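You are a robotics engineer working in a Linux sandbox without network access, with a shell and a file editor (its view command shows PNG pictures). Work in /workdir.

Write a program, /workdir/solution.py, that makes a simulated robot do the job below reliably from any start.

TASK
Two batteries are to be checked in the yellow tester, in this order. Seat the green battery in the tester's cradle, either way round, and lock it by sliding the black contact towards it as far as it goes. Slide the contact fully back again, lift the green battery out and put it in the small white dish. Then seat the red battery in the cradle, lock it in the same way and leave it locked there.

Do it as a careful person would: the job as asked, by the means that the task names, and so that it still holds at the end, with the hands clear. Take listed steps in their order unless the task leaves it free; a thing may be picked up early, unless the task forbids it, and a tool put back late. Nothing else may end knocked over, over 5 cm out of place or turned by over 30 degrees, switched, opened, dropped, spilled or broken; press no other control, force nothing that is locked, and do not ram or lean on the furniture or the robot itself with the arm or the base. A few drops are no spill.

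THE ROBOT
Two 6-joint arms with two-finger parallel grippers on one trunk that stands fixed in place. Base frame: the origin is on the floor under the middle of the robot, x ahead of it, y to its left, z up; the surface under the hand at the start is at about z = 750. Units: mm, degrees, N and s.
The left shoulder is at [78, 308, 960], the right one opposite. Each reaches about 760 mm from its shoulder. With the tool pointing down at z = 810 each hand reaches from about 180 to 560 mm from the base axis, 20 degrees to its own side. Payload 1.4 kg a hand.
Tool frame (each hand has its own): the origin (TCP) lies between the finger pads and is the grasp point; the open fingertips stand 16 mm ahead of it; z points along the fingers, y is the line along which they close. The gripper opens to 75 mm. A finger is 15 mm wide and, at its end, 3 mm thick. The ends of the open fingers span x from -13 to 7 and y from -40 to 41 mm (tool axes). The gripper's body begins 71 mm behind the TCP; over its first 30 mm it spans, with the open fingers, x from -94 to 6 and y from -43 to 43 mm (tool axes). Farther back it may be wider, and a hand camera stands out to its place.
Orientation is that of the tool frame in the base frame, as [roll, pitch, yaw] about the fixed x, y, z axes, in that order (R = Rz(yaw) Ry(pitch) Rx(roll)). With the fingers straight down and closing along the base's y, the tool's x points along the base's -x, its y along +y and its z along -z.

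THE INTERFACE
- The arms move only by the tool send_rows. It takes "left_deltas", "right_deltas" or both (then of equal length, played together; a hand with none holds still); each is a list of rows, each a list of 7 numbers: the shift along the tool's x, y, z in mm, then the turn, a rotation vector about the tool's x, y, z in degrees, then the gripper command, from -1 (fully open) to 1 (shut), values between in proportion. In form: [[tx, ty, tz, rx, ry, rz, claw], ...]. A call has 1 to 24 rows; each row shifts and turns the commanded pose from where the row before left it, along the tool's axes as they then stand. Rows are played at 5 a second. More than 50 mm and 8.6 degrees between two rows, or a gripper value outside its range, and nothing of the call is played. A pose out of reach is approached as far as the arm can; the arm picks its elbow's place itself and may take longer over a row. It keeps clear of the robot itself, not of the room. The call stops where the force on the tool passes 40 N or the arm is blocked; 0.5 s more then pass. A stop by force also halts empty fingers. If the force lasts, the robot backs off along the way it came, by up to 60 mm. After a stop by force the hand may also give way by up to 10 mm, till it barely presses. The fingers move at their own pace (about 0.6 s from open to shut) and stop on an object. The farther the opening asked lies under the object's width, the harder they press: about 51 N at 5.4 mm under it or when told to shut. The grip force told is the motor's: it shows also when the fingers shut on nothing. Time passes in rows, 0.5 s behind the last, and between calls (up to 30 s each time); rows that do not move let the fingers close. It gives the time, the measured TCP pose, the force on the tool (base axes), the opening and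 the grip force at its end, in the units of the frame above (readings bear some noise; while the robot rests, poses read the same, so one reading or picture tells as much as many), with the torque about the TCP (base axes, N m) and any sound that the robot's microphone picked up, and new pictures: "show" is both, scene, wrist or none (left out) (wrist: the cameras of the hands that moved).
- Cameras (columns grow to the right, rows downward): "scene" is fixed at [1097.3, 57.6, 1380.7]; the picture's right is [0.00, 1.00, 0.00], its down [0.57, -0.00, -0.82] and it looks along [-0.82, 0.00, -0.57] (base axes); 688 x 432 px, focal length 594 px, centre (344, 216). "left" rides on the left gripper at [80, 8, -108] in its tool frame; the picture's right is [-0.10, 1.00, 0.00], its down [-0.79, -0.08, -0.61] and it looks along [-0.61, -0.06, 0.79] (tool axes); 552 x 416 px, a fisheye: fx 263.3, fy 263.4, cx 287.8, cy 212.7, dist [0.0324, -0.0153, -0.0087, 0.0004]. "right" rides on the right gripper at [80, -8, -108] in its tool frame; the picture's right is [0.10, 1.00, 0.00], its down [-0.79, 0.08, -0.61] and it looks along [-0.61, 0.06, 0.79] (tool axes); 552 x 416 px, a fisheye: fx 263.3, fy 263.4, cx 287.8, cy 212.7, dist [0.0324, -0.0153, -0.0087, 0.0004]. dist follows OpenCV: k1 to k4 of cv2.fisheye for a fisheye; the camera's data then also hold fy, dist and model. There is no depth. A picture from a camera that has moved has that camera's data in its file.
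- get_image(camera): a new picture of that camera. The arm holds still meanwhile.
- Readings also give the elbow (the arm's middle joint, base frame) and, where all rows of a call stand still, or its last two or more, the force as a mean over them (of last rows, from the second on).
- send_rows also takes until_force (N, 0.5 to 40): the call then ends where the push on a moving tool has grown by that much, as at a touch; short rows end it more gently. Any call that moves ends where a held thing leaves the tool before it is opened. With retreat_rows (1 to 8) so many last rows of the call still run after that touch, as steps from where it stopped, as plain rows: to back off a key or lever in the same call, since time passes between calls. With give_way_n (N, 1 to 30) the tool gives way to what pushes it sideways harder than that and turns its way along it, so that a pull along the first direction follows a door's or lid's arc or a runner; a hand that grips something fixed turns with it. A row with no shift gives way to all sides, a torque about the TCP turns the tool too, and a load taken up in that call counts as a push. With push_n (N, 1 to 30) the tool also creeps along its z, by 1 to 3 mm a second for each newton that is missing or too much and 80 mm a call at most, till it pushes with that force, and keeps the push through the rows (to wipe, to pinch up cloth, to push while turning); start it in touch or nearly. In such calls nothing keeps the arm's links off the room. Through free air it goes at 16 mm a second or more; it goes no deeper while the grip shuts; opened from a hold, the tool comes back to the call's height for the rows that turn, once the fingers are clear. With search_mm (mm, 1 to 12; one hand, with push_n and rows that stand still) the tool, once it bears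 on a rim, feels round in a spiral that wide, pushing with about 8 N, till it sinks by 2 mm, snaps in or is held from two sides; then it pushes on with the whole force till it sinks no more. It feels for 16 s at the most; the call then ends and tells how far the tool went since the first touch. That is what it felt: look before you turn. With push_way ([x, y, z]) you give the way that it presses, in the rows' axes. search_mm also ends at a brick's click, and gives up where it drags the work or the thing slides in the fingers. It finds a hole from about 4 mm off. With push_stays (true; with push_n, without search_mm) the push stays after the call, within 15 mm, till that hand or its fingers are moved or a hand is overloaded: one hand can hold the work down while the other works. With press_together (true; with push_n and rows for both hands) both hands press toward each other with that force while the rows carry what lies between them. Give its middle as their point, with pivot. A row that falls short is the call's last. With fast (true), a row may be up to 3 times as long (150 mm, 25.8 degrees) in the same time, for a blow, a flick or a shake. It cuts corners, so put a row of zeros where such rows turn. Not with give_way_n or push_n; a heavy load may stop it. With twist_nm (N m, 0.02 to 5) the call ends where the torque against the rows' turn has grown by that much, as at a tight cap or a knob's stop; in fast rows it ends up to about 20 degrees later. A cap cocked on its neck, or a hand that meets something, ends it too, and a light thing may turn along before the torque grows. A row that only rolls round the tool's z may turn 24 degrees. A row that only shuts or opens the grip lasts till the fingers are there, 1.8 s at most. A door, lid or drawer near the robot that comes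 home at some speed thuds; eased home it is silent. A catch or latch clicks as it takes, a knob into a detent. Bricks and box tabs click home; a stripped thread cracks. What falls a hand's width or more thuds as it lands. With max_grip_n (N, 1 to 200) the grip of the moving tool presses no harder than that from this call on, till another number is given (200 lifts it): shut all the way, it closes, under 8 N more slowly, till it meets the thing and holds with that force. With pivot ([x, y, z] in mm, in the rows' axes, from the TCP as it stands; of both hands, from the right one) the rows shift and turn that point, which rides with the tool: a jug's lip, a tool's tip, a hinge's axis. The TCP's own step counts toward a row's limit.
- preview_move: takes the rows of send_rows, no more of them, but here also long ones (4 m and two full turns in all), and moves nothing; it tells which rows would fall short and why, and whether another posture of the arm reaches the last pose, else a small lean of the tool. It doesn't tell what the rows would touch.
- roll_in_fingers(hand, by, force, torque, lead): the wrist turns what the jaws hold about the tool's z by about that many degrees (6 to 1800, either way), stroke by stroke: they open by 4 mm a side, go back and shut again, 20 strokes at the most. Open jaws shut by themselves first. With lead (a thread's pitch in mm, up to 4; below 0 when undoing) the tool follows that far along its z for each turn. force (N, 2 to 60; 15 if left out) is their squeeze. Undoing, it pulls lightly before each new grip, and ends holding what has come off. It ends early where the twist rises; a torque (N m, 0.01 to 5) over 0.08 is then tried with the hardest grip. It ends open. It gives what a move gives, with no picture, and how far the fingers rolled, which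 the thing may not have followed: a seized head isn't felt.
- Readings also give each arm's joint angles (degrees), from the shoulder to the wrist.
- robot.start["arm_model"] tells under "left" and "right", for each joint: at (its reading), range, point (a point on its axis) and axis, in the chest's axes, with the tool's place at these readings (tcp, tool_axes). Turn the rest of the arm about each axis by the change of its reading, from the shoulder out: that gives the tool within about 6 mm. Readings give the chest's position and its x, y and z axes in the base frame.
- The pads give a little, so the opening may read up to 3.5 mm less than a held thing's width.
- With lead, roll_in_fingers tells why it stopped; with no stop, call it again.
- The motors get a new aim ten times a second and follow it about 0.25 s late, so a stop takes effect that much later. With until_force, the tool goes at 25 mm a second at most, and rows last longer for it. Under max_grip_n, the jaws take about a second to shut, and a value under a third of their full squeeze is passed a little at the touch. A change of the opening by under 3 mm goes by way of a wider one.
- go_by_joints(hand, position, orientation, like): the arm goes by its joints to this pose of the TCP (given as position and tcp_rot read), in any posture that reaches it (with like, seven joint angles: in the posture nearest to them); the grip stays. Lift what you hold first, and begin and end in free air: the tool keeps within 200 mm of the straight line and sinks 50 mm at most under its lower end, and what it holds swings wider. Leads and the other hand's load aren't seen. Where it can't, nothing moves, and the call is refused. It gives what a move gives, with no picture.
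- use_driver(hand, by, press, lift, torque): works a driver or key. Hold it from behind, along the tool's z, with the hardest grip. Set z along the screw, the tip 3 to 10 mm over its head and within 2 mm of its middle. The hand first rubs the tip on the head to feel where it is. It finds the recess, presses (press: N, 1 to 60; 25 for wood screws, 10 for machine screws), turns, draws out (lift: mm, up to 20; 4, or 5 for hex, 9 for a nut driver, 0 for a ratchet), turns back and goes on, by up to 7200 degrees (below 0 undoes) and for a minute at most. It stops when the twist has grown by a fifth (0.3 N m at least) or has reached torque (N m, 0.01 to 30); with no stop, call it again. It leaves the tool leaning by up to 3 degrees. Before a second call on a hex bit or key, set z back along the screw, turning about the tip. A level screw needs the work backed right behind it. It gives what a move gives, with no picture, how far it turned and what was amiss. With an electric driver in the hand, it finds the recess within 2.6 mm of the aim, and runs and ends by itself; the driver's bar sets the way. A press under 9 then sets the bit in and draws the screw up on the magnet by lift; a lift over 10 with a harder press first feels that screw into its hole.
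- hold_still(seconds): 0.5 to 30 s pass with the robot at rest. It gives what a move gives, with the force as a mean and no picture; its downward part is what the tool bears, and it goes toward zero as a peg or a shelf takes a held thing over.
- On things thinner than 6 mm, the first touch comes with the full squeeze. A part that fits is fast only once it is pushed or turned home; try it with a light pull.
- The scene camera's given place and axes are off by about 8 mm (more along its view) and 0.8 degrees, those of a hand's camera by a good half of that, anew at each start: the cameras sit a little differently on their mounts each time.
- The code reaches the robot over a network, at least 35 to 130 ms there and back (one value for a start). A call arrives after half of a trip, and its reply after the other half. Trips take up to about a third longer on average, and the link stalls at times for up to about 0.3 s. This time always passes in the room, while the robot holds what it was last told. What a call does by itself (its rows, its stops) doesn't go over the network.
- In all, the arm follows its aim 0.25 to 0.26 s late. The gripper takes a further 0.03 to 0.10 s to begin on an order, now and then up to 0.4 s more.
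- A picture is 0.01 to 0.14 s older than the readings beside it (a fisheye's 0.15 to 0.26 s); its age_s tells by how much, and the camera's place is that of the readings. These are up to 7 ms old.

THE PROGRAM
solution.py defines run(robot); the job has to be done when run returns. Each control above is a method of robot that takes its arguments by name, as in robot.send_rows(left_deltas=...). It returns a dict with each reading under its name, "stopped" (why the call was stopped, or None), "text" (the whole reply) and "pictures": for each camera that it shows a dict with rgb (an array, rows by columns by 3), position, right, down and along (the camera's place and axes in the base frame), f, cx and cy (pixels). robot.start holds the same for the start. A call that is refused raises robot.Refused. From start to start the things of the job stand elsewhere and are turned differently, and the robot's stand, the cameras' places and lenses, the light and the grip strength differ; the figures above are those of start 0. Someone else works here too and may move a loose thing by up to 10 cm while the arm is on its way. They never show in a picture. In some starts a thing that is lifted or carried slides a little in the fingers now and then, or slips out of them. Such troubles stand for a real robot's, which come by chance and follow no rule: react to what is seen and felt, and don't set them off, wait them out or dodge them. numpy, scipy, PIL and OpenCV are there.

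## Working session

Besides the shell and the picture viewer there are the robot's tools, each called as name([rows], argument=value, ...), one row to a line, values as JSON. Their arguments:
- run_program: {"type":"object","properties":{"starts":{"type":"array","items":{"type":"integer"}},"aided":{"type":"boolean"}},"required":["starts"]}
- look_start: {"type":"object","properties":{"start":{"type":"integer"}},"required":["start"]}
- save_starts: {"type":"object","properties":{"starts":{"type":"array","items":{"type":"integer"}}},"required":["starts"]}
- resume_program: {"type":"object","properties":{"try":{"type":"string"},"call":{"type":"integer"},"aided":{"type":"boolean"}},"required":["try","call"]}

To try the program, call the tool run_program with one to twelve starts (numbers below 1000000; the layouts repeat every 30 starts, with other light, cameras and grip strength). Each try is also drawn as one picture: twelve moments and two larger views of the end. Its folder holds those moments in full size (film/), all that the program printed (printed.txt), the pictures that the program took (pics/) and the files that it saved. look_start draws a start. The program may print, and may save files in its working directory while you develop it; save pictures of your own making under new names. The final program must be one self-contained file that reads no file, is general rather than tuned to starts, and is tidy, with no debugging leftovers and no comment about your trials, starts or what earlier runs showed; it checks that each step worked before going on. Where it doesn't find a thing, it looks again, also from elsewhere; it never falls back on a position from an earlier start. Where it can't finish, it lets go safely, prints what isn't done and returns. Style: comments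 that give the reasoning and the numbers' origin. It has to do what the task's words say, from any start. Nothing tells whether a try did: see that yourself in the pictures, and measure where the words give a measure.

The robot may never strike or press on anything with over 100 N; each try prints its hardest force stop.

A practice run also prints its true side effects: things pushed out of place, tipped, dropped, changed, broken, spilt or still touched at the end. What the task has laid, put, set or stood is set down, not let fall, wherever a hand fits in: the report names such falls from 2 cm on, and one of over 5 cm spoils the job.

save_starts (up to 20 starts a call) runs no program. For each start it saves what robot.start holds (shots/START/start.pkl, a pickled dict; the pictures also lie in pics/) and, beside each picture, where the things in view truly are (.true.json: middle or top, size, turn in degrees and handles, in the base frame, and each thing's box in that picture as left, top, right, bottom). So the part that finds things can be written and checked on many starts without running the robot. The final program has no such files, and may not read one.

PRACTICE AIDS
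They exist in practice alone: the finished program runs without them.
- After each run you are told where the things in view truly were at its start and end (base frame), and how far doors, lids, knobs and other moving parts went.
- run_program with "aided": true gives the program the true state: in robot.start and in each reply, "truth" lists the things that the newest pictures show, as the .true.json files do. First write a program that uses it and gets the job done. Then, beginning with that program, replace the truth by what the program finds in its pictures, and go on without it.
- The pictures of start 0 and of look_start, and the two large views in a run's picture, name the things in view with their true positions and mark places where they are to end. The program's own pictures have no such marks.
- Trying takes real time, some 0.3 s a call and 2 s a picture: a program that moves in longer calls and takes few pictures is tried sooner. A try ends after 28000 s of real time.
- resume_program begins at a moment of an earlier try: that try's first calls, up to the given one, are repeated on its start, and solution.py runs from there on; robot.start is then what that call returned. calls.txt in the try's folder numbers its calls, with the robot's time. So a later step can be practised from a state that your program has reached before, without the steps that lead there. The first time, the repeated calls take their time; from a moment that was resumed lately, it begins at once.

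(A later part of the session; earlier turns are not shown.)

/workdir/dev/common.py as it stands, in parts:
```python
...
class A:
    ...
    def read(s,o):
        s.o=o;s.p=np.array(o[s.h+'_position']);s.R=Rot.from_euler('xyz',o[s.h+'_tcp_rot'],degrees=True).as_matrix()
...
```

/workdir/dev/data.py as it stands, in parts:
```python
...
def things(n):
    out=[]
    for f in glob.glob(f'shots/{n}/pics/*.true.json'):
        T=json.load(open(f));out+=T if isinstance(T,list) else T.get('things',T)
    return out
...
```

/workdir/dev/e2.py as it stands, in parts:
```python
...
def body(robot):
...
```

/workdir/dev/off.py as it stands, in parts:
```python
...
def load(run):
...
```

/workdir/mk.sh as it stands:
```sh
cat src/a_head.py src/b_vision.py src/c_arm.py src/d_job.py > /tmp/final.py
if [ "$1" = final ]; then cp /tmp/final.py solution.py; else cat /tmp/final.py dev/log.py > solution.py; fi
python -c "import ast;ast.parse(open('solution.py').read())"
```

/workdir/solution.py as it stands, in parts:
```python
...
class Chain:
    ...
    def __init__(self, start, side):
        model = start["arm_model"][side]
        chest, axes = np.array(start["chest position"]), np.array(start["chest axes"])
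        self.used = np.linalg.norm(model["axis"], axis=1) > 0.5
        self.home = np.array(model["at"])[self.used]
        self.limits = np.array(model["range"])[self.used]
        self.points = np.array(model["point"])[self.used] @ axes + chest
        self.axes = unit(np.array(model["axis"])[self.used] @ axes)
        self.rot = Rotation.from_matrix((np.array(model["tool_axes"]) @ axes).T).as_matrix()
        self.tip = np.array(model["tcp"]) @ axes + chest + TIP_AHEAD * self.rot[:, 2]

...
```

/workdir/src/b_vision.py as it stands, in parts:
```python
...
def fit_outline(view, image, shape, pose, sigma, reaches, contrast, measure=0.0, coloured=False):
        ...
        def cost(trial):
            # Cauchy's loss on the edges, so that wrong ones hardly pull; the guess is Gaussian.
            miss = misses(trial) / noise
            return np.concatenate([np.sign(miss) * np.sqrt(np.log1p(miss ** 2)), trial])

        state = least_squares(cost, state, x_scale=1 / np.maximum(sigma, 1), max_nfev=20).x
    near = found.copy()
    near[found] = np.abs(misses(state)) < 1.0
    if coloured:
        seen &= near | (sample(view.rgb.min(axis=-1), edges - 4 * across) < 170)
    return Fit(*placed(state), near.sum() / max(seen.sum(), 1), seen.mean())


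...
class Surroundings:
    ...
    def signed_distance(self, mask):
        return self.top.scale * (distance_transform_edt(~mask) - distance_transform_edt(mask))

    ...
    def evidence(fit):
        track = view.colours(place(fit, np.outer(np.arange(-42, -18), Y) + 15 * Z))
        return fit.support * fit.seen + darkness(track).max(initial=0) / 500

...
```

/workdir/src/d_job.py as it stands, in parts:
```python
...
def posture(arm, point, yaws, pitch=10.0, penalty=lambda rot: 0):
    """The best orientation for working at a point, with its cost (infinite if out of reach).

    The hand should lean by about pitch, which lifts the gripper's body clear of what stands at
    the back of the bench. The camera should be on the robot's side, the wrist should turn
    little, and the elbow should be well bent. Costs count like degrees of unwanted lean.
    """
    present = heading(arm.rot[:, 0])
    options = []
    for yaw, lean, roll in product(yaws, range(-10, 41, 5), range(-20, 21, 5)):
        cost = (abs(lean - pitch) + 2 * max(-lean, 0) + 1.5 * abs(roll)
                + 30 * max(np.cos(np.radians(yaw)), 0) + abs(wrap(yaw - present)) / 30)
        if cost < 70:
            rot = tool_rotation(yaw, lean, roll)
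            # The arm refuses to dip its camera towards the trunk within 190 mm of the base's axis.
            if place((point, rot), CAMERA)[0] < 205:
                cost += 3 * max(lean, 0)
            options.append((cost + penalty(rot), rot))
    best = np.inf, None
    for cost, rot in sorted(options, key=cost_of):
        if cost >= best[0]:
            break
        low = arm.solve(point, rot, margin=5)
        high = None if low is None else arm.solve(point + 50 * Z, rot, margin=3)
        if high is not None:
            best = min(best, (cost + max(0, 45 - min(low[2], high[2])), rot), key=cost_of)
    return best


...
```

View /tmp/m.png

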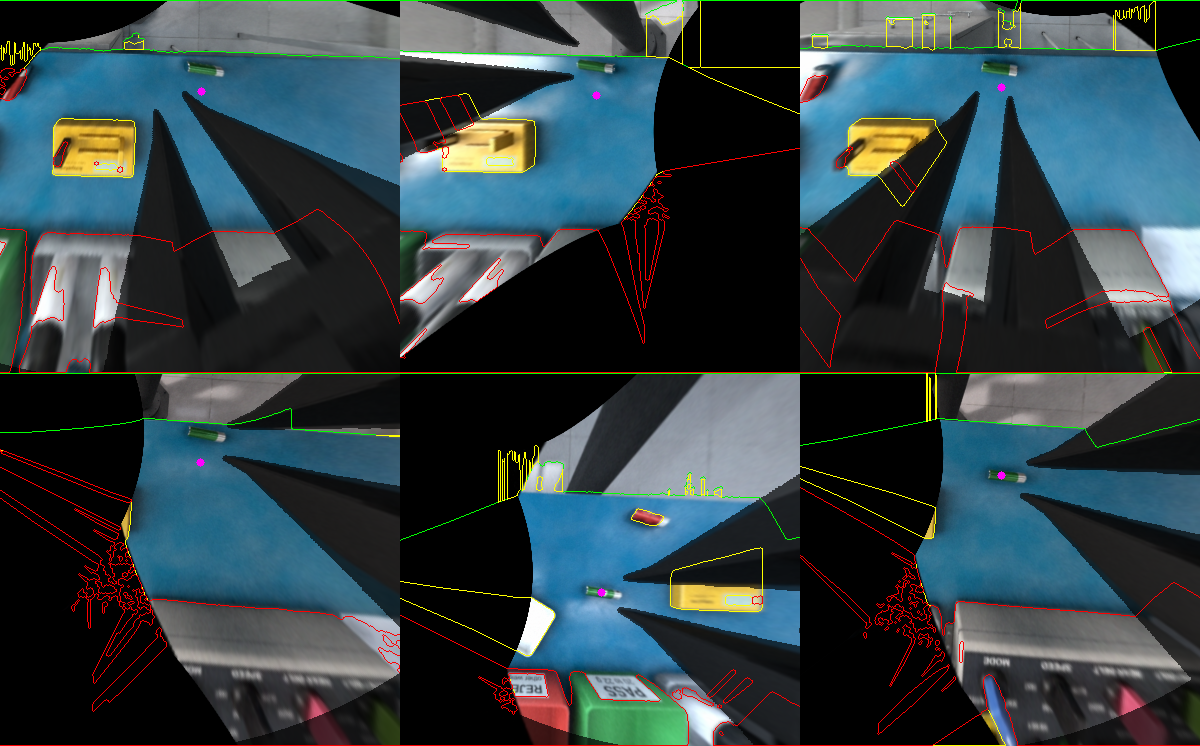

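run_program(starts=[249,228])

```text
start 249: the program ran to its end; ended at 211 s after 157 calls; force stops 0; side effects: none; picture: runs/024_start249/film.png
truly, at the start (base frame, mm): aa battery middle [319.0, 44.0, 757.0], turned -148.0 degrees; tester cradle top [371.0, -47.0, 764.0], turned -90.0 degrees; contact slider middle [371.0, -86.0, 775.0], slid to 0.0 (shut 0.0, open 16.0); white weighing dish middle [402.0, -246.0, 757.0], turned -96.0 degrees; aa battery middle [292.0, -165.0, 757.0], turned -25.0 degrees; cell tester middle [385.0, -50.0, 765.0], turned -90.0 degrees; green-spot cap middle [561.0, -89.0, 821.0], turned -40.0 degrees; green-topped cylinder middle [561.0, -89.0, 789.0], turned -40.0 degrees; pass bin middle [595.0, -205.0, 775.0], turned -90.0 degrees; blue-spot cap middle [561.0, -17.0, 821.0], turned -90.0 degrees; mode dial middle [546.0, 81.0, 802.0], turned to 0.0 degrees (shut 0.0, open 60.0); reject bin middle [595.0, -335.0, 775.0], turned -90.0 degrees; blue-topped cylinder middle [561.0, -17.0, 789.0], turned -90.0 degrees; orange-spot cap middle [629.0, -89.0, 821.0], turned 60.0 degrees; speed dial middle [546.0, 146.0, 802.0], turned to 90.0 degrees (shut 0.0, open 180.0); orange-topped cylinder middle [629.0, -89.0, 789.0], turned 60.0 degrees
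truly, at the end (base frame, mm): aa battery middle [403.0, -245.0, 761.0], turned 84.0 degrees; tester cradle top [371.0, -47.0, 764.0], turned -91.0 degrees; contact slider middle [371.0, -70.0, 775.0], slid to 16.0 (shut 0.0, open 16.0); white weighing dish middle [402.0, -246.0, 757.0], turned -96.0 degrees; aa battery middle [371.0, -39.0, 771.0], turned 89.0 degrees; front belt selector middle [546.0, 278.0, 802.0], turned to 0.0 degrees (shut -45.0, open 45.0); speed table note middle [569.0, 379.0, 751.0], its own corners [[517.0, 429.0, 750.0], [517.0, 329.0, 750.0], [622.0, 329.0, 750.0], [622.0, 429.0, 750.0]], 100% lying open; reject bin middle [595.0, -335.0, 775.0], turned -90.0 degrees; rear belt selector middle [546.0, 212.0, 802.0], turned to 0.0 degrees (shut -45.0, open 45.0); power switch middle [609.0, 290.0, 796.0], turned to 11.0 degrees (shut -11.0, open 11.0); front drive wheel middle [641.0, 484.0, 801.0], turned to 0.0 degrees (shut 0.0, open 360.0); speed dial middle [546.0, 146.0, 802.0], turned to 90.0 degrees (shut 0.0, open 180.0); pass bin middle [595.0, -205.0, 775.0], turned -90.0 degrees; cell tester middle [385.0, -51.0, 765.0], turned -91.0 degrees; jog button middle [609.0, 165.0, 794.0], slid to -0.0 (shut 0.0, open 3.0); green-spot cap middle [561.0, -89.0, 821.0], turned -40.0 degrees
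truly, parts that move: contact slider slides from 0 (shut) to 16 (open) mm: 0 at the start, 0 to 16.1 on the way, 16 at the end; mode dial turns from 0 (shut) to 60 (open) degrees: 0 at the start, 0 to 0 on the way, 0 at the end; speed dial turns from 0 (shut) to 180 (open) degrees: 90 at the start, 90 to 90 on the way, 90 at the end; rear belt selector turns from -45 (shut) to 45 (open) degrees: 0 at the start, 0 to 0 on the way, 0 at the end; emergency stop button slides from 0 (shut) to 6 (open) mm: 0 at the start, 0 to 0 on the way, 0 at the end; front belt selector turns from -45 (shut) to 45 (open) degrees: 0 at the start, 0 to 0 on the way, 0 at the end; power switch turns from -11 (shut) to 11 (open) degrees: 11 at the start, 11 to 11 on the way, 11 at the end; front drive wheel turns from 0 (shut) to 360 (open) degrees: 0 at the start, 0 to 0 on the way, 0 at the end
[157] Done.

start 228: the program ran to its end; ended at 201 s after 147 calls; force stops 0; side effects: none; picture: runs/024_start228/film.png
truly, at the start (base frame, mm): aa battery middle [431.0, 167.0, 757.0], turned 153.0 degrees; tester cradle top [371.0, 53.0, 764.0], turned -90.0 degrees; contact slider middle [371.0, 14.0, 775.0], slid to 0.0 (shut 0.0, open 16.0); white weighing dish middle [442.0, -193.0, 757.0], turned -74.0 degrees; aa battery middle [281.0, -61.0, 757.0], turned -88.0 degrees; cell tester middle [385.0, 50.0, 765.0], turned -90.0 degrees; green-spot cap middle [561.0, 11.0, 821.0], turned -40.0 degrees; green-topped cylinder middle [561.0, 11.0, 789.0], turned -40.0 degrees; pass bin middle [595.0, -105.0, 775.0], turned -90.0 degrees; blue-spot cap middle [561.0, 83.0, 821.0], turned -90.0 degrees; front belt selector middle [546.0, 378.0, 802.0],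 turned to 0.0 degrees (shut -45.0, open 45.0); reject bin middle [595.0, -235.0, 775.0], turned -90.0 degrees; blue-topped cylinder middle [561.0, 83.0, 789.0], turned -90.0 degrees; orange-spot cap middle [629.0, 11.0, 821.0], turned 60.0 degrees; rear belt selector middle [546.0, 312.0, 802.0], turned to 0.0 degrees (shut -45.0, open 45.0); orange-topped cylinder middle [629.0, 11.0, 789.0], turned 60.0 degrees
truly, at the end (base frame, mm): aa battery middle [443.0, -192.0, 761.0], turned 61.0 degrees; tester cradle top [371.0, 52.0, 764.0], turned -91.0 degrees; contact slider middle [371.0, 29.0, 775.0], slid to 16.0 (shut 0.0, open 16.0); white weighing dish middle [442.0, -193.0, 757.0], turned -74.0 degrees; aa battery middle [371.0, 60.0, 771.0], turned -91.0 degrees; front belt selector middle [546.0, 378.0, 802.0], turned to 0.0 degrees (shut -45.0, open 45.0); rear belt selector middle [546.0, 312.0, 802.0], turned to 0.0 degrees (shut -45.0, open 45.0); speed table note middle [569.0, 479.0, 751.0], its own corners [[517.0, 529.0, 750.0], [517.0, 429.0, 750.0], [622.0, 429.0, 750.0], [622.0, 529.0, 750.0]], 100% lying open; speed dial middle [546.0, 246.0, 802.0], turned to 90.0 degrees (shut 0.0, open 180.0); power switch middle [609.0, 390.0, 796.0], turned to 11.0 degrees (shut -11.0, open 11.0); mode dial middle [546.0, 181.0, 802.0], turned to 0.0 degrees (shut 0.0, open 60.0); jog button middle [609.0, 265.0, 794.0], slid to -0.0 (shut 0.0, open 3.0); reject bin middle [595.0, -235.0, 775.0], turned -90.0 degrees; reset button middle [609.0, 230.0, 794.0], slid to -0.0 (shut 0.0, open 3.0); front drive wheel middle [641.0, 584.0, 801.0], turned to 0.0 degrees (shut 0.0, open 360.0); emergency stop button middle [608.0, 179.0, 819.0], slid to 0.0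 (shut 0.0, open 6.0)
truly, parts that move: contact slider slides from 0 (shut) to 16 (open) mm: 0 at the start, 0 to 16.1 on the way, 16 at the end; front belt selector turns from -45 (shut) to 45 (open) degrees: 0 at the start, 0 to 0 on the way, 0 at the end; rear belt selector turns from -45 (shut) to 45 (open) degrees: 0 at the start, 0 to 0 on the way, 0 at the end; speed dial turns from 0 (shut) to 180 (open) degrees: 90 at the start, 90 to 90 on the way, 90 at the end; power switch turns from -11 (shut) to 11 (open) degrees: 11 at the start, 11 to 11 on the way, 11 at the end; mode dial turns from 0 (shut) to 60 (open) degrees: 0 at the start, 0 to 0 on the way, 0 at the end; front drive wheel turns from 0 (shut) to 360 (open) degrees: 0 at the start, 0 to 0 on the way, 0 at the end; jog button slides from 0 (shut) to 3 (open) mm: -0 at the start, -0 to -0 on the way, -0 at the end
[147] Done.
```

```bash
cd /workdir; grep -n "battery_patches\|== " runs/024_start249/trace.txt | head -14 | cut -c1-120; sh mk.sh final; awk 'length>110{print FNR": "length}' solution.py; wc solution.py; sed -n '/^class Surroundings/,/^def slider_travel/p' solution.py; sed -n '/    def push_contact/,$p' solution.py
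```

```text
5:  0 battery_patches [array([286.3,  43.8, 764.5])]
6:  0 battery_patches [array([ 266.4, -168.8,  764.5])]
7:  0 == seat ['green']
8:  0 == pick_up ['green', 'tester']
17:  7 battery_patches [array([312.8,  42.5, 764.5])]
22:  9 battery_patches [array([315. ,  43.6, 764.5])]
25:  9 == grip_battery ['green', 30, 750.0]
26:  9 == shut_on ['green', 30, 750.0]
59: 30 == release [20]
63: 33 battery_patches [array([374.1, -47.2, 764.5])]
66: 33 == slide [16.0]
103: 58 == slide [0]
132: 77 == put_in_dish ['green']
133: 77 == pick_up ['green', 'dish']
 1455  8316 67156 solution.py
class Surroundings:
    """The room around a lying battery: all in a hand's view that is not blue bench is in the way.

    What stands behind the battery, other than tester and dish, counts as high as the bins at
    the back of the bench. Snags are places where a fingertip has been held up before.
    """

    LOW_Z, HIGH_Z = DECK_Z + 4, BENCH_Z + 55

    def __init__(self, view, battery, floor, dish, snags):
        self.floor = floor
        self.top = top = TopView(view, BENCH_Z, 1.5)
        r, g, b = np.moveaxis(top.rgb, -1, 0)
        near_dish = top.distance(dish[0]) < 70 if dish else np.zeros_like(top.clear)
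        # Glare washes the blue out, so away from the dish the brightest spots need none.
        blue = np.where(near_dish, 0.12 * r + 10, np.interp(r, [0, 150, 230], [10, 28, -15]))
        bare = (b - r > blue) & (g - r > blue / 2) & (b > 0.92 * g)
        known_low = near_dish | (yellowness(top.rgb) > 0.25 * r)
        behind = top.places[..., 0] > battery[0][0]
        # 0 is bare, 1 low and 2 high; what the hand hides is like the nearest place in sight.
        kind = (~bare * (1 + (behind & ~known_low))).astype(np.uint8)
        shadow = top.cell(view.slid_to(place(battery, corners(1.1 * CELL)), BENCH_Z))
        cv2.fillConvexPoly(kind, cv2.convexHull(np.round(shadow).astype(np.int32)), 0)
        kind = kind[tuple(distance_transform_edt(~top.clear, return_distances=False, return_indices=True))]
        kind = cv2.morphologyEx(kind, cv2.MORPH_OPEN, disc(8 / top.scale))
        for snag in snags:
            kind[top.distance(snag) < 4] = 2
        # Coming from the robot, all before the first blue is the drop at the bench's front edge.
        on_bench = np.logical_or.accumulate((kind != 1) | known_low | behind)
        self.to_unfree = self.signed_distance(kind > 0)
        self.to_any, self.to_high = (self.signed_distance(on_bench & (kind > k)) for k in (0, 1))

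    def signed_distance(self, mask):
        return self.top.scale * (distance_transform_edt(~mask) - distance_transform_edt(mask))

    def room(self, points):
        """The least gap, sideways, between these points and anything as high as they are."""
        cells = self.top.cell(points)
        low = (points[:, 2] < self.LOW_Z) & (self.floor == BENCH_Z)
        gaps = np.where(low, sample(self.to_any, cells), sample(self.to_high, cells))
        return gaps[points[:, 2] < self.HIGH_Z].min()

    def open_place(self, near):
        """A place in sight on the bench, not far off, with room for the whole hand."""
        score = np.minimum(self.to_unfree, 60) - 0.4 * self.top.distance(near)
        score[~self.top.clear] = -np.inf
        return self.top.places[np.unravel_index(score.argmax(), score.shape)]


def fit_tester(view, pose, tilt=0.15):
    """The tester's pose, from a guess that is good to 15 mm and to tilt degrees of lean.

    From close by a lean looks much like a shift, so it is left free only in a first look.
    """
    image = yellowness(view.rgb)
    height = 3 + 3 * tilt
    pose = fit_outline(view, image, slab_outline, pose, [12, 12, height, tilt, tilt, 4, 0],
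                       (20, 14, 8), 30)[:2]
    fit = fit_outline(view, image, deck_outline, pose, [6, 6, height, tilt, tilt, 3, 0],
                      (8, 4, 2, 2), 30, coloured=True)
    return fit if fit.support > 0.65 and fit.seen > 0.3 else None


def find_tester(view):
    """The yellow slab of the right size; display and contact tell which way round it stands."""
    top = TopView(view, DECK_Z - 3, 1.5)
    yellow = yellowness(top.rgb) > 0.25 * top.rgb.max(axis=-1) + 10
    fits = []
    for _, middle, yaw, length, width in top.patches(yellow, 6):
        if 80 < length < 160 and 45 < width < 110:
            for rot in (upright(yaw - 90), upright(yaw + 90)):
                origin = middle + 3 * Z - rot @ (SLAB.mean(axis=0) * [1, 1, 0])
                fit = fit_tester(view, (origin, rot), tilt=3.0)
                if fit:
                    display = view.colours(place(fit, (DISPLAY + DISPLAY.mean(axis=0)) / 2))
                    if len(display) and np.median(yellowness(display) / display.max(axis=1)) < 0.3:
                        fits.append(fit)

    def evidence(fit):
        track = view.colours(place(fit, np.outer(np.arange(-42, -18), Y) + 15 * Z))
        return fit.support * fit.seen + darkness(track).max(initial=0) / 500

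    return max(fits, key=evidence, default=None)


def slider_travel(view, tester):
    def push_contact(self, shift):
        """Push the gripped contact along its way; gives how far it went."""
        arm, before = self.arm, self.contact
        start = local(self.known["tester"], arm.tip)[1]
        arm.push(shift * self.known["tester"][1][:, 1])
        view = self.see_tester()
        travel = slider_travel(view, self.known["tester"])
        if travel is None:
            # Hidden between the fingers, it has gone as far as they have.
            travel = before + local(self.known["tester"], arm.tip)[1] - start
        self.contact = travel
        return travel - before

    def slide(self, goal):
        """Slide the contact to one of its stops and see that it stays there."""
        def effort(arm):
            # The contact shows best to a camera on its own side.
            cost, rot = self.posture_at("tester", arm)
            far_side = rot is not None and rot[:, 0] @ self.known["tester"][1][:, 1] > 0
            return cost + 40 * far_side + self.distrust(arm)

        arm = min(self.arms, key=effort)
        view, rot = self.hover_at_tester(arm, -25, opening=30)
        # The contact's upper half is gripped, a little to its back, clear of the battery.
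        grip = np.array([0, SLIDER[:, 1].mean() + self.see_contact(view) - 1, 14])
        for lift in (18, 0):
            arm.settle(place(self.known["tester"], grip + lift * Z), rot)
            self.see_tester()
        if np.abs(local(self.known["tester"], arm.tip) - grip).max() > 5:
            raise Trouble("the fingers are not at the contact")
        arm.set_opening(0)
        self.check_grip()
        # The tester is light and loose: pressed down with some 3 N, it keeps its place.
        arm.ease()
        arm.push(-8 * Z)
        way = 1 if goal else -1
        for _ in range(6):
            gain = self.push_contact(goal - self.contact + 3 * way)
            # The picture reads the travel to 1 mm; at the stop a further push gains nothing.
            if way * gain < 0.5 and way * (goal - self.contact) < 1.5:
                break
        arm.ease()
        arm.set_opening(30)
        self.rise()
        if way * (goal - self.see_contact(self.see_tester())) > 1.5:
            raise Trouble("the contact is not at its stop")

    def seat_and_lock(self, colour):
        if self.seated != colour:
            self.seat(colour)
        self.slide(SLIDER_TRAVEL)
        # From above the cradle's middle the fingers hide nothing of the display.
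        view, _ = self.hover_at_tester(self.arm, 5)
        # Glare may wash the digits out; then the battery itself must show in its place.
        if not shows_reading(view, self.known["tester"]):
            self.seated = None
            self.check_in_cradle(colour, view)

    def put_in_dish(self, colour):
        if not self.held:
            self.pick_up(colour, "dish")
        for _ in range(3):
            rot = reaching(self.arm, self.posture_at("dish", self.arm, self.level_pitch()))
            before = self.known["dish"][0]
            self.travel(self.arm, self.above(before), rot)
            view = self.see_dish()
            if np.linalg.norm((self.known["dish"][0] - before)[:2]) < 25:
                break
        middle = self.lower("dish", self.see_dish, view, rot, DISH_FLOOR, [22])
        if np.abs(middle[:2]).max() > 12 or middle[2] > DISH_FLOOR + CELL_RADIUS + 8:
            raise Trouble("the battery did not go down into the dish")
        self.release(24)
        self.check_in_dish(colour)

    # ------------------------------------------------------------ when a step fails

    def distrust(self, arm):
        """A cost on a hand that keeps failing: the other one sees the work in another light."""
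        return 20 * max(0, self.failed.count(arm) - 1)

    def set_aside(self):
        """Lay the battery in hand on a free part of the bench."""
        arm = self.arm
        self.rise(self.LOOK_Z - 30)
        around = Surroundings(self.look(), self.held_pose(), BENCH_Z, self.known["dish"], [])
        spot = around.open_place(arm.tip)
        rot = reaching(arm, posture(arm, spot, range(0, 360, 30), self.level_pitch()))
        self.travel(arm, self.above(spot), rot)
        arm.touch(spot + self.overhang() * Z, rot)
        self.release(24)

    def recover(self, let_go):
        """Get the hand free. A battery that is still in the fingers is kept, or set aside."""
        arm = self.arm
        if arm:
            arm.ease()
            if self.held and not self.holding():
                self.known[self.colour] = self.held = None
            elif not self.held and arm.opening_asked == 0:
                arm.set_opening(min(arm.opening + 9, FULL_OPENING))
            self.rise()
            if self.held and let_go:
                self.set_aside()

    def clear_hands(self):
        self.recover(let_go=True)
        if self.arm:
            self.park(self.arm)

    def attempt(self, name, step, *arguments):
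        """Do a step, beginning it again after a failure; gives whether it was done."""
        self.failed = []
        for failures in range(9):
            try:
                if failures:
                    # Three failures in a row may be due to the way the battery is held.
                    self.recover(let_go=failures % 3 == 0)
                step(*arguments)
                return True
            # A ValueError comes from a fit that has nothing to go on.
            except (Trouble, ValueError, self.robot.Refused) as trouble:
                print(f"{name}: {trouble}")
                self.failed.append(self.arm)
        return False


def run(robot):
    job = Job(robot)
    steps = [("seat and lock the green battery", job.seat_and_lock, "green"),
             ("slide the contact back", job.slide, 0),
             ("put the green battery in the dish", job.put_in_dish, "green"),
             ("seat and lock the red battery", job.seat_and_lock, "red")]
    while steps and job.attempt(*steps[0]):
        del steps[0]
    undone = [step[0] for step in steps]
    if not job.attempt("take the hands away", job.clear_hands):
        undone.append("take the hands away")
    print("Not done: " + "; ".join(undone) if undone else "Done.")
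```

View /workdir/runs/024_start249/film.png

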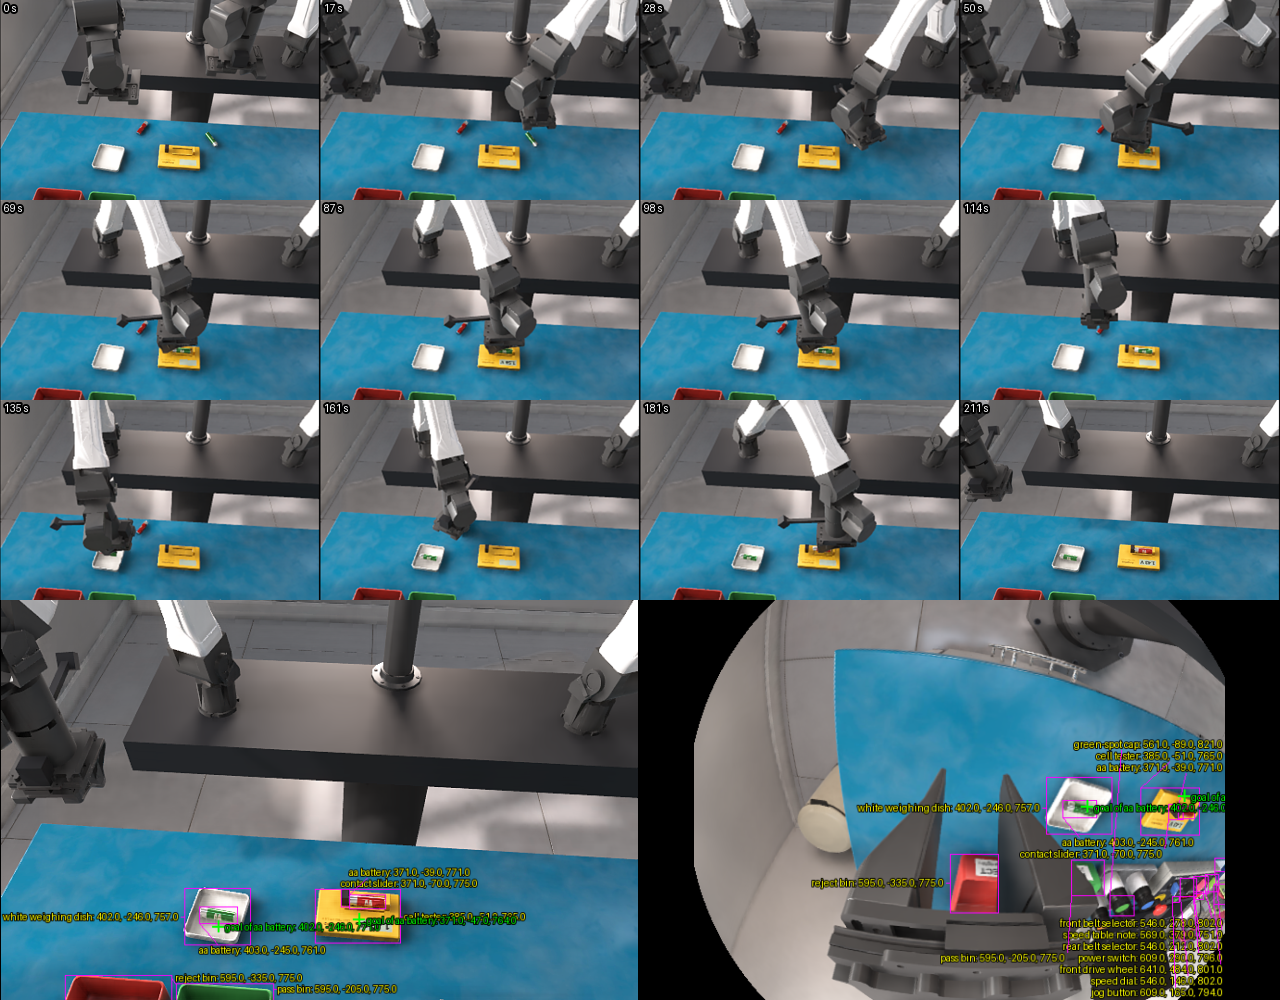

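```bash
cd /workdir; cat > dev/resume.py <<'E'

_run2=run
def run(robot):
    st=dict(robot.start)
    old=pickle.load(open('/workdir/runs/022_start249/log.pkl','rb'))[0][2]
    for k in old:
        if k not in st: st[k]=old[k]
    st['pictures']={c:robot.get_image(camera=c)['pictures'][c] for c in ('scene','left','right')}
    class R:
        start=st;Refused=robot.Refused
        def __getattr__(s,n): return getattr(robot,n)
    _run2(R())
E
sh mk.sh; python - <<'E'
import pickle
old=pickle.load(open('runs/022_start249/log.pkl','rb'))[0][2]
keep={k:old[k] for k in ('arm_model','chest position','chest axes')}
s=open('dev/resume.py').read().replace("pickle.load(open('/workdir/runs/022_start249/log.pkl','rb'))[0][2]",repr(keep))
open('solution.py','a').write(s)
E
head -12 runs/022_start249/calls.txt | cut -c1-120
```

```text
1 6.0 s send_rows
2 11.2 s send_rows
3 11.3 s get_image
4 11.5 s get_image
5 17.2 s send_rows
6 19.4 s send_rows
7 19.5 s get_image
8 25.1 s send_rows
9 28.1 s send_rows
10 28.2 s get_image
11 34.2 s send_rows
12 34.3 s get_image
```

resume_program(try="022_start249", call=7)

```text
start 249: the program ran to its end; ended at 203 s after 146 calls; force stops 0; side effects: none; picture: runs/025_start249/film.png
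truly, at the start (base frame, mm): aa battery middle [319.0, 44.0, 757.0], turned -148.0 degrees; tester cradle top [371.0, -47.0, 764.0], turned -90.0 degrees; contact slider middle [371.0, -86.0, 775.0], slid to 0.0 (shut 0.0, open 16.0); white weighing dish middle [402.0, -246.0, 757.0], turned -96.0 degrees; aa battery middle [292.0, -165.0, 757.0], turned -25.0 degrees; cell tester middle [385.0, -50.0, 765.0], turned -90.0 degrees; green-spot cap middle [561.0, -89.0, 821.0], turned -40.0 degrees; green-topped cylinder middle [561.0, -89.0, 789.0], turned -40.0 degrees; pass bin middle [595.0, -205.0, 775.0], turned -90.0 degrees; blue-spot cap middle [561.0, -17.0, 821.0], turned -90.0 degrees; mode dial middle [546.0, 81.0, 802.0], turned to 0.0 degrees (shut 0.0, open 60.0); reject bin middle [595.0, -335.0, 775.0], turned -90.0 degrees; blue-topped cylinder middle [561.0, -17.0, 789.0], turned -90.0 degrees; orange-spot cap middle [629.0, -89.0, 821.0], turned 60.0 degrees; speed dial middle [546.0, 146.0, 802.0], turned to 90.0 degrees (shut 0.0, open 180.0); orange-topped cylinder middle [629.0, -89.0, 789.0], turned 60.0 degrees
truly, at the end (base frame, mm): aa battery middle [401.0, -248.0, 761.0], turned -96.0 degrees; tester cradle top [371.0, -47.0, 764.0], turned -91.0 degrees; contact slider middle [371.0, -69.0, 775.0], slid to 16.0 (shut 0.0, open 16.0); white weighing dish middle [402.0, -246.0, 757.0], turned -96.0 degrees; aa battery middle [369.0, -39.0, 771.0], turned 89.0 degrees; front belt selector middle [546.0, 278.0, 802.0], turned to 0.0 degrees (shut -45.0, open 45.0); speed table note middle [569.0, 379.0, 751.0], its own corners [[517.0, 429.0, 750.0], [517.0, 329.0, 750.0], [622.0, 329.0, 750.0], [622.0, 429.0, 750.0]], 100%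 lying open; reject bin middle [595.0, -335.0, 775.0], turned -90.0 degrees; rear belt selector middle [546.0, 212.0, 802.0], turned to 0.0 degrees (shut -45.0, open 45.0); power switch middle [609.0, 290.0, 796.0], turned to 11.0 degrees (shut -11.0, open 11.0); front drive wheel middle [641.0, 484.0, 801.0], turned to 0.0 degrees (shut 0.0, open 360.0); speed dial middle [546.0, 146.0, 802.0], turned to 90.0 degrees (shut 0.0, open 180.0); pass bin middle [595.0, -205.0, 775.0], turned -90.0 degrees; cell tester middle [385.0, -50.0, 765.0], turned -91.0 degrees; jog button middle [609.0, 165.0, 794.0], slid to -0.0 (shut 0.0, open 3.0); green-spot cap middle [561.0, -89.0, 821.0], turned -40.0 degrees
truly, parts that move: contact slider slides from 0 (shut) to 16 (open) mm: 0 at the start, 0 to 16.1 on the way, 16 at the end; mode dial turns from 0 (shut) to 60 (open) degrees: 0 at the start, 0 to 0 on the way, 0 at the end; speed dial turns from 0 (shut) to 180 (open) degrees: 90 at the start, 90 to 90 on the way, 90 at the end; rear belt selector turns from -45 (shut) to 45 (open) degrees: 0 at the start, 0 to 0 on the way, 0 at the end; emergency stop button slides from 0 (shut) to 6 (open) mm: 0 at the start, 0 to 0 on the way, 0 at the end; reset button slides from 0 (shut) to 3 (open) mm: -0 at the start, -0 to -0 on the way, -0 at the end; front belt selector turns from -45 (shut) to 45 (open) degrees: 0 at the start, 0 to 0 on the way, 0 at the end; power switch turns from -11 (shut) to 11 (open) degrees: 11 at the start, 11 to 11 on the way, 11 at the end
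[143] Done.
```

```bash
cd /workdir; head -34 runs/025_start249/trace.txt | cut -c1-140
```

```text
  0 fit_tester [365.8 -47.1 799.6] yaw 0.2 dip 1.8 sup 0.96 seen 1.0
  0 fit_tester [393.7 -53.  798.1] yaw -180.0 dip -2.3 sup 0.73 seen 1.0
  0 fit_dish None
  0 find_dish None
  0 battery_patches [array([237.6, 109.1, 764.5])]
  0 battery_patches [array([ 266.4, -168.8,  764.5])]
  0 == seat ['green']
  0 == pick_up ['green', 'tester']
  2     l to [300. 420. 900.] err [-2.3 -1.  -0.6] rot [-0.2 -0.6 -0.2] w 30.4 t 29.3 
  3     r to [342.7 -63.4 864. ] err [-0.7 -0.8 -0.5] rot [-0.2 -0.2  0.3] w 74.9 t 33.9 
  3   posture yaw -89 pitch 10 roll 0 q [ 41.  24.  98.  52.  83. -49.]
  5 fit_tester [365.6 -47.8 764.6] yaw -3.8 dip 1.1 sup 0.99 seen 1.0
  5 fit_tester [393.1 -55.6 764.1] yaw 176.2 dip -1.2 sup 0.72 seen 1.0
  5   tip in T [-24.3 -16.5  98.7] err -0.83 [-0.9 -1.1  0. ]
  6     r to [237.6 109.1 805.6] err [ 0.7 -1.9 -0.2] rot [-0.1 -0.3 -0.1] w 30.4 t 37.6 
  6   posture yaw -97 pitch 10 roll 0 q [ 66.  44.  79.  47.  86. -16.]
  7 battery_patches [array([260. , 100.6, 764.5])]
  7 fit_battery [261.3 105.3 759.4] yaw 78.9 dip -0.2 sup 1.0 seen 1.0
  7 cap_first (array([261.3, 105.3, 759.4]), 79)
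  8     r to [261.3 105.3 805.6] err [-0.1  0.1 -0.7] rot [-0.   0.2  0.2] w 30.4 t 39.0 
  8   posture yaw -101 pitch 10 roll 0 q [ 63.  46.  75.  49.  86. -15.]
  9 battery_patches [array([262.8, 101. , 764.5])]
  9 fit_battery [263.5 105.8 759.9] yaw 79.0 dip -0.4 sup 1.0 seen 1.0
  9 cap_first (array([263.5, 105.8, 759.9]), 79)
  9 == grip_battery ['green', 30, 750.0]
  9 == shut_on ['green', 30, 750.0]
 10     r to [263.5 105.8 772. ] err [ 0.6 -1.5 -0.3] rot [-0.1 -0.1 -0. ] w 30.4 t 41.5 
 11 fit_battery [263.2 105.  760. ] yaw 79.2 dip -0.2 sup 0.93 seen 1.0
 12     r to [263.2 105.  742. ] err [-0.9  0.1 12.4] rot [ 0.  -0.   0.2] w 30.4 t 44.4 
 14 fit_battery [262.9 105.5 761.3] yaw 79.3 dip 0.0 sup 0.96 seen 1.0
 16     r to [262.9 104.9 799.1] err [ 0.4 -0.2 -1.4] rot [ 0.1 -0.   0. ] w 13.3 t 49.0 
 17 slide_of 0.0
 17   held [-1.5  0.  -5.5] [-0.98, 0.0, 0.18]
 18     r to [367.4 -49.3 799.1] err [-0.8 -0.4 -1.4] rot [-0.1  0.2  0.1] w 13.3 t 51.9 
```

```bash
cd /workdir; python - <<'E'
p='src/d_job.py';s=open(p).read()
s=s.replace("# The arm refuses to dip its camera towards the trunk within 190 mm of the base's axis.","# Nearer than x = 190 the camera, dipped by a lean, would meet the robot's body.")
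open(p,'w').write(s)
p='src/b_vision.py';s=open(p).read()
s=s.replace('''    def evidence(fit):
''','''    def evidence(fit):
        # Glare may wash the display out, but the contact stays dark somewhere on its track.
''')
s=s.replace('''    if coloured:
        seen &=''','''    if coloured:
        # Slab and sleeves have one channel far under 170 unless glare lies on them.
        seen &=''')
s=s.replace("to_unfree","to_border")
s=s.replace('''        self.to_border = self.signed_distance(kind > 0)
''','''        # Distances to the border of the free bench, to any thing on it, and to high things.
        self.to_border = self.signed_distance(kind > 0)
''')
open(p,'w').write(s)
E
sh mk.sh final; grep -n -i "print(\|open(\|pickle\|truth\|import \|start [0-9]\|trial\|earlier" solution.py; awk 'length>110{print FNR": "length}' solution.py; md5sum solution.py; cp solution.py /tmp/final_v1.py
```

```text
10:from collections import namedtuple
11:from itertools import product
13:import cv2
14:import numpy as np
15:from scipy.ndimage import distance_transform_edt, gaussian_filter, map_coordinates
16:from scipy.optimize import least_squares
17:from scipy.spatial.transform import Rotation
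341:        def misses(trial):
342:            new_position, new_rot, new_size = placed(trial)
346:        def cost(trial):
348:            miss = misses(trial) / noise
349:            return np.concatenate([np.sign(miss) * np.sqrt(np.log1p(miss ** 2)), trial])
673:        # What the readings lack to the truth: a height and a lean, both learnt from the tester.
1442:                print(f"{name}: {trouble}")
1458:    print("Not done: " + "; ".join(undone) if undone else "Done.")
e542c0a8a4d230063123b819aad5d78f  solution.py
```

run_program(starts=[301,334,367,400,433,466,499,532,565,598,632,666])

```text
start 301: the program ran to its end; ended at 179 s after 143 calls; force stops 0; side effects: none; picture: runs/026_start301/film.png
truly, at the start (base frame, mm): aa battery middle [411.0, 70.0, 757.0], turned -134.0 degrees; tester cradle top [371.0, -47.0, 764.0], turned -90.0 degrees; contact slider middle [371.0, -86.0, 775.0], slid to 0.0 (shut 0.0, open 16.0); white weighing dish middle [438.0, -221.0, 757.0], turned 68.0 degrees; aa battery middle [311.0, -90.0, 757.0], turned 108.0 degrees; cell tester middle [385.0, -50.0, 765.0], turned -90.0 degrees; mode dial middle [546.0, 81.0, 802.0], turned to 0.0 degrees (shut 0.0, open 60.0); speed dial middle [546.0, 146.0, 802.0], turned to 90.0 degrees (shut 0.0, open 180.0); blue-spot cap middle [561.0, -17.0, 821.0], turned -90.0 degrees; rear belt selector middle [546.0, 212.0, 802.0], turned to 0.0 degrees (shut -45.0, open 45.0); blue-topped cylinder middle [561.0, -17.0, 789.0], turned -90.0 degrees; emergency stop button middle [608.0, 79.0, 819.0], slid to 0.0 (shut 0.0, open 6.0); green-spot cap middle [561.0, -89.0, 821.0], turned -40.0 degrees; front belt selector middle [546.0, 278.0, 802.0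], turned to 0.0 degrees (shut -45.0, open 45.0); reset button middle [609.0, 130.0, 794.0], slid to -0.0 (shut 0.0, open 3.0); jog button middle [609.0, 165.0, 794.0], slid to -0.0 (shut 0.0, open 3.0)
truly, at the end (base frame, mm): aa battery middle [438.0, -220.0, 761.0], turned 69.0 degrees; tester cradle top [372.0, -47.0, 764.0], turned -91.0 degrees; contact slider middle [372.0, -69.0, 775.0], slid to 16.0 (shut 0.0, open 16.0); white weighing dish middle [438.0, -221.0, 757.0], turned 68.0 degrees; aa battery middle [371.0, -39.0, 771.0], turned 89.0 degrees; front belt selector middle [546.0, 278.0, 802.0], turned to 0.0 degrees (shut -45.0, open 45.0); speed table note middle [569.0, 379.0, 751.0], its own corners [[517.0, 429.0, 750.0], [517.0, 329.0, 750.0], [622.0, 329.0, 750.0], [622.0, 429.0, 750.0]], 100% lying open; rear belt selector middle [546.0, 212.0, 802.0], turned to 0.0 degrees (shut -45.0, open 45.0); reject bin middle [595.0, -335.0, 775.0], turned -90.0 degrees; power switch middle [609.0, 290.0, 796.0], turned to 11.0 degrees (shut -11.0, open 11.0); front drive wheel middle [641.0, 484.0, 801.0], turned to 0.0 degrees (shut 0.0, open 360.0); speed dial middle [546.0, 146.0, 802.0], turned to 90.0 degrees (shut 0.0, open 180.0); pass bin middle [595.0, -205.0, 775.0], turned -90.0 degrees; cell tester middle [386.0, -50.0, 765.0], turned -91.0 degrees; jog button middle [609.0, 165.0, 794.0], slid to -0.0 (shut 0.0, open 3.0); mode dial middle [546.0, 81.0, 802.0], turned to 0.0 degrees (shut 0.0, open 60.0)
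truly, parts that move: contact slider slides from 0 (shut) to 16 (open) mm: 0 at the start, 0 to 16.1 on the way, 16 at the end; mode dial turns from 0 (shut) to 60 (open) degrees: 0 at the start, 0 to 0 on the way, 0 at the end; speed dial turns from 0 (shut) to 180 (open) degrees: 90 at the start, 90 to 90 on the way, 90 at the end; rear belt selector turns from -45 (shut) to 45 (open) degrees: 0 at the start, 0 to 0 on the way, 0 at the end; emergency stop button slides from 0 (shut) to 6 (open) mm: 0 at the start, 0 to 0 on the way, 0 at the end; front belt selector turns from -45 (shut) to 45 (open) degrees: 0 at the start, 0 to 0 on the way, 0 at the end; reset button slides from 0 (shut) to 3 (open) mm: -0 at the start, -0 to -0 on the way, -0 at the end; jog button slides from 0 (shut) to 3 (open) mm: -0 at the start, -0 to -0 on the way, -0 at the end
Done.

start 334: the program ran to its end; ended at 189 s after 140 calls; force stops 0; side effects: none; picture: runs/026_start334/film.png
truly, at the start (base frame, mm): aa battery middle [524.0, -7.0, 757.0], turned -124.0 degrees; tester cradle top [421.0, -47.0, 764.0], turned -90.0 degrees; contact slider middle [421.0, -86.0, 775.0], slid to 0.0 (shut 0.0, open 16.0); white weighing dish middle [508.0, -338.0, 757.0], turned 91.0 degrees; aa battery middle [326.0, -144.0, 757.0], turned 174.0 degrees; cell tester middle [435.0, -50.0, 765.0], turned -90.0 degrees; mode dial middle [596.0, 81.0, 802.0], turned to 0.0 degrees (shut 0.0, open 60.0); speed dial middle [596.0, 146.0, 802.0], turned to 90.0 degrees (shut 0.0, open 180.0); blue-spot cap middle [611.0, -17.0, 821.0], turned -90.0 degrees; green-spot cap middle [611.0, -89.0, 821.0], turned -40.0 degrees; blue-topped cylinder middle [611.0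, -17.0, 789.0], turned -90.0 degrees; rear belt selector middle [596.0, 212.0, 802.0], turned to 0.0 degrees (shut -45.0, open 45.0); green-topped cylinder middle [611.0, -89.0, 789.0], turned -40.0 degrees; pass bin middle [645.0, -205.0, 775.0], turned -90.0 degrees; emergency stop button middle [658.0, 79.0, 819.0], slid to 0.0 (shut 0.0, open 6.0); reject bin middle [645.0, -335.0, 775.0], turned -90.0 degrees
truly, at the end (base frame, mm): aa battery middle [502.0, -339.0, 761.0], turned -90.0 degrees; tester cradle top [420.0, -47.0, 764.0], turned -90.0 degrees; contact slider middle [420.0, -70.0, 775.0], slid to 16.0 (shut 0.0, open 16.0); white weighing dish middle [508.0, -338.0, 757.0], turned 91.0 degrees; aa battery middle [420.0, -39.0, 771.0], turned -90.0 degrees; front belt selector middle [596.0, 278.0, 802.0], turned to 0.0 degrees (shut -45.0, open 45.0); speed table note middle [619.0, 379.0, 751.0], its own corners [[567.0, 429.0, 750.0], [567.0, 329.0, 750.0], [672.0, 329.0, 750.0], [672.0, 429.0, 750.0]], 100% lying open; rear belt selector middle [596.0, 212.0, 802.0], turned to 0.0 degrees (shut -45.0, open 45.0); reject bin middle [645.0, -335.0, 775.0], turned -90.0 degrees; power switch middle [659.0, 290.0, 796.0], turned to 11.0 degrees (shut -11.0, open 11.0); front drive wheel middle [691.0, 484.0, 801.0], turned to 0.0 degrees (shut 0.0, open 360.0); speed dial middle [596.0, 146.0, 802.0], turned to 90.0 degrees (shut 0.0, open 180.0); cell tester middle [434.0, -50.0, 765.0], turned -90.0 degrees; pass bin middle [645.0, -205.0, 775.0], turned -90.0 degrees
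truly, parts that move: contact slider slides from 0 (shut) to 16 (open) mm: 0 at the start, 0 to 16 on the way, 16 at the end; mode dial turns from 0 (shut) to 60 (open) degrees: 0 at the start, 0 to 0 on the way, 0 at the end; speed dial turns from 0 (shut) to 180 (open) degrees: 90 at the start, 90 to 90 on the way, 90 at the end; rear belt selector turns from -45 (shut) to 45 (open) degrees: 0 at the start, 0 to 0 on the way, 0 at the end; emergency stop button slides from 0 (shut) to 6 (open) mm: 0 at the start, 0 to 0 on the way, 0 at the end; front belt selector turns from -45 (shut) to 45 (open) degrees: 0 at the start, 0 to 0 on the way, 0 at the end; power switch turns from -11 (shut) to 11 (open) degrees: 11 at the start, 11 to 11 on the way, 11 at the end; front drive wheel turns from 0 (shut) to 360 (open) degrees: 0 at the start, 0 to 0 on the way, 0 at the end
Done.

start 367: the program ran to its end; ended at 194 s after 145 calls; force stops 0; side effects: none; picture: runs/026_start367/film.png
truly, at the start (base frame, mm): aa battery middle [470.0, 60.0, 757.0], turned -118.0 degrees; tester cradle top [371.0, 3.0, 764.0], turned -90.0 degrees; contact slider middle [371.0, -36.0, 775.0], slid to 0.0 (shut 0.0, open 16.0); white weighing dish middle [417.0, -160.0, 757.0], turned 2.0 degrees; aa battery middle [348.0, -200.0, 757.0], turned 110.0 degrees; cell tester middle [385.0, 0.0, 765.0], turned -90.0 degrees; front belt selector middle [546.0, 328.0, 802.0], turned to 0.0 degrees (shut -45.0, open 45.0); green-spot cap middle [561.0, -39.0, 821.0], turned -40.0 degrees; rear belt selector middle [546.0, 262.0, 802.0], turned to 0.0 degrees (shut -45.0, open 45.0); speed table note middle [569.0, 429.0, 751.0], its own corners [[517.0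, 479.0, 750.0], [517.0, 379.0, 750.0], [622.0, 379.0, 750.0], [622.0, 479.0, 750.0]], 100% lying open; green-topped cylinder middle [561.0, -39.0, 789.0], turned -40.0 degrees; power switch middle [609.0, 340.0, 796.0], turned to 11.0 degrees (shut -11.0, open 11.0); pass bin middle [595.0, -155.0, 775.0], turned -90.0 degrees; blue-spot cap middle [561.0, 33.0, 821.0], turned -90.0 degrees; speed dial middle [546.0, 196.0, 802.0], turned to 90.0 degrees (shut 0.0, open 180.0); reject bin middle [595.0, -285.0, 775.0], turned -90.0 degrees
truly, at the end (base frame, mm): aa battery middle [418.0, -160.0, 761.0], turned 88.0 degrees; tester cradle top [371.0, 2.0, 764.0], turned -90.0 degrees; contact slider middle [371.0, -20.0, 775.0], slid to 16.0 (shut 0.0, open 16.0); white weighing dish middle [417.0, -160.0, 757.0], turned 2.0 degrees; aa battery middle [370.0, 10.0, 771.0], turned -90.0 degrees; front belt selector middle [546.0, 328.0, 802.0], turned to 0.0 degrees (shut -45.0, open 45.0); rear belt selector middle [546.0, 262.0, 802.0], turned to 0.0 degrees (shut -45.0, open 45.0); speed table note middle [569.0, 429.0, 751.0], its own corners [[517.0, 479.0, 750.0], [517.0, 379.0, 750.0], [622.0, 379.0, 750.0], [622.0, 479.0, 750.0]], 100% lying open; power switch middle [609.0, 340.0, 796.0], turned to 11.0 degrees (shut -11.0, open 11.0); speed dial middle [546.0, 196.0, 802.0], turned to 90.0 degrees (shut 0.0, open 180.0); reject bin middle [595.0, -285.0, 775.0], turned -90.0 degrees; front drive wheel middle [641.0, 534.0, 801.0], turned to 0.0 degrees (shut 0.0, open 360.0); jog button middle [609.0, 215.0, 794.0], slid to -0.0 (shut 0.0, open 3.0); mode dial middle [546.0, 131.0, 802.0], turned to 0.0 degrees (shut 0.0, open 60.0); reset button middle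 [609.0, 180.0, 794.0], slid to -0.0 (shut 0.0, open 3.0); pass bin middle [595.0, -155.0, 775.0], turned -90.0 degrees
truly, parts that move: contact slider slides from 0 (shut) to 16 (open) mm: 0 at the start, 0 to 16.1 on the way, 16 at the end; front belt selector turns from -45 (shut) to 45 (open) degrees: 0 at the start, 0 to 0 on the way, 0 at the end; rear belt selector turns from -45 (shut) to 45 (open) degrees: 0 at the start, 0 to 0 on the way, 0 at the end; power switch turns from -11 (shut) to 11 (open) degrees: 11 at the start, 11 to 11 on the way, 11 at the end; speed dial turns from 0 (shut) to 180 (open) degrees: 90 at the start, 90 to 90 on the way, 90 at the end; front drive wheel turns from 0 (shut) to 360 (open) degrees: 0 at the start, 0 to 0 on the way, 0 at the end; jog button slides from 0 (shut) to 3 (open) mm: -0 at the start, -0 to -0 on the way, -0 at the end; mode dial turns from 0 (shut) to 60 (open) degrees: 0 at the start, 0 to 0 on the way, 0 at the end
Done.

start 400: the program ran to its end; ended at 191 s after 138 calls; force stops 0; side effects: none; picture: runs/026_start400/film.png
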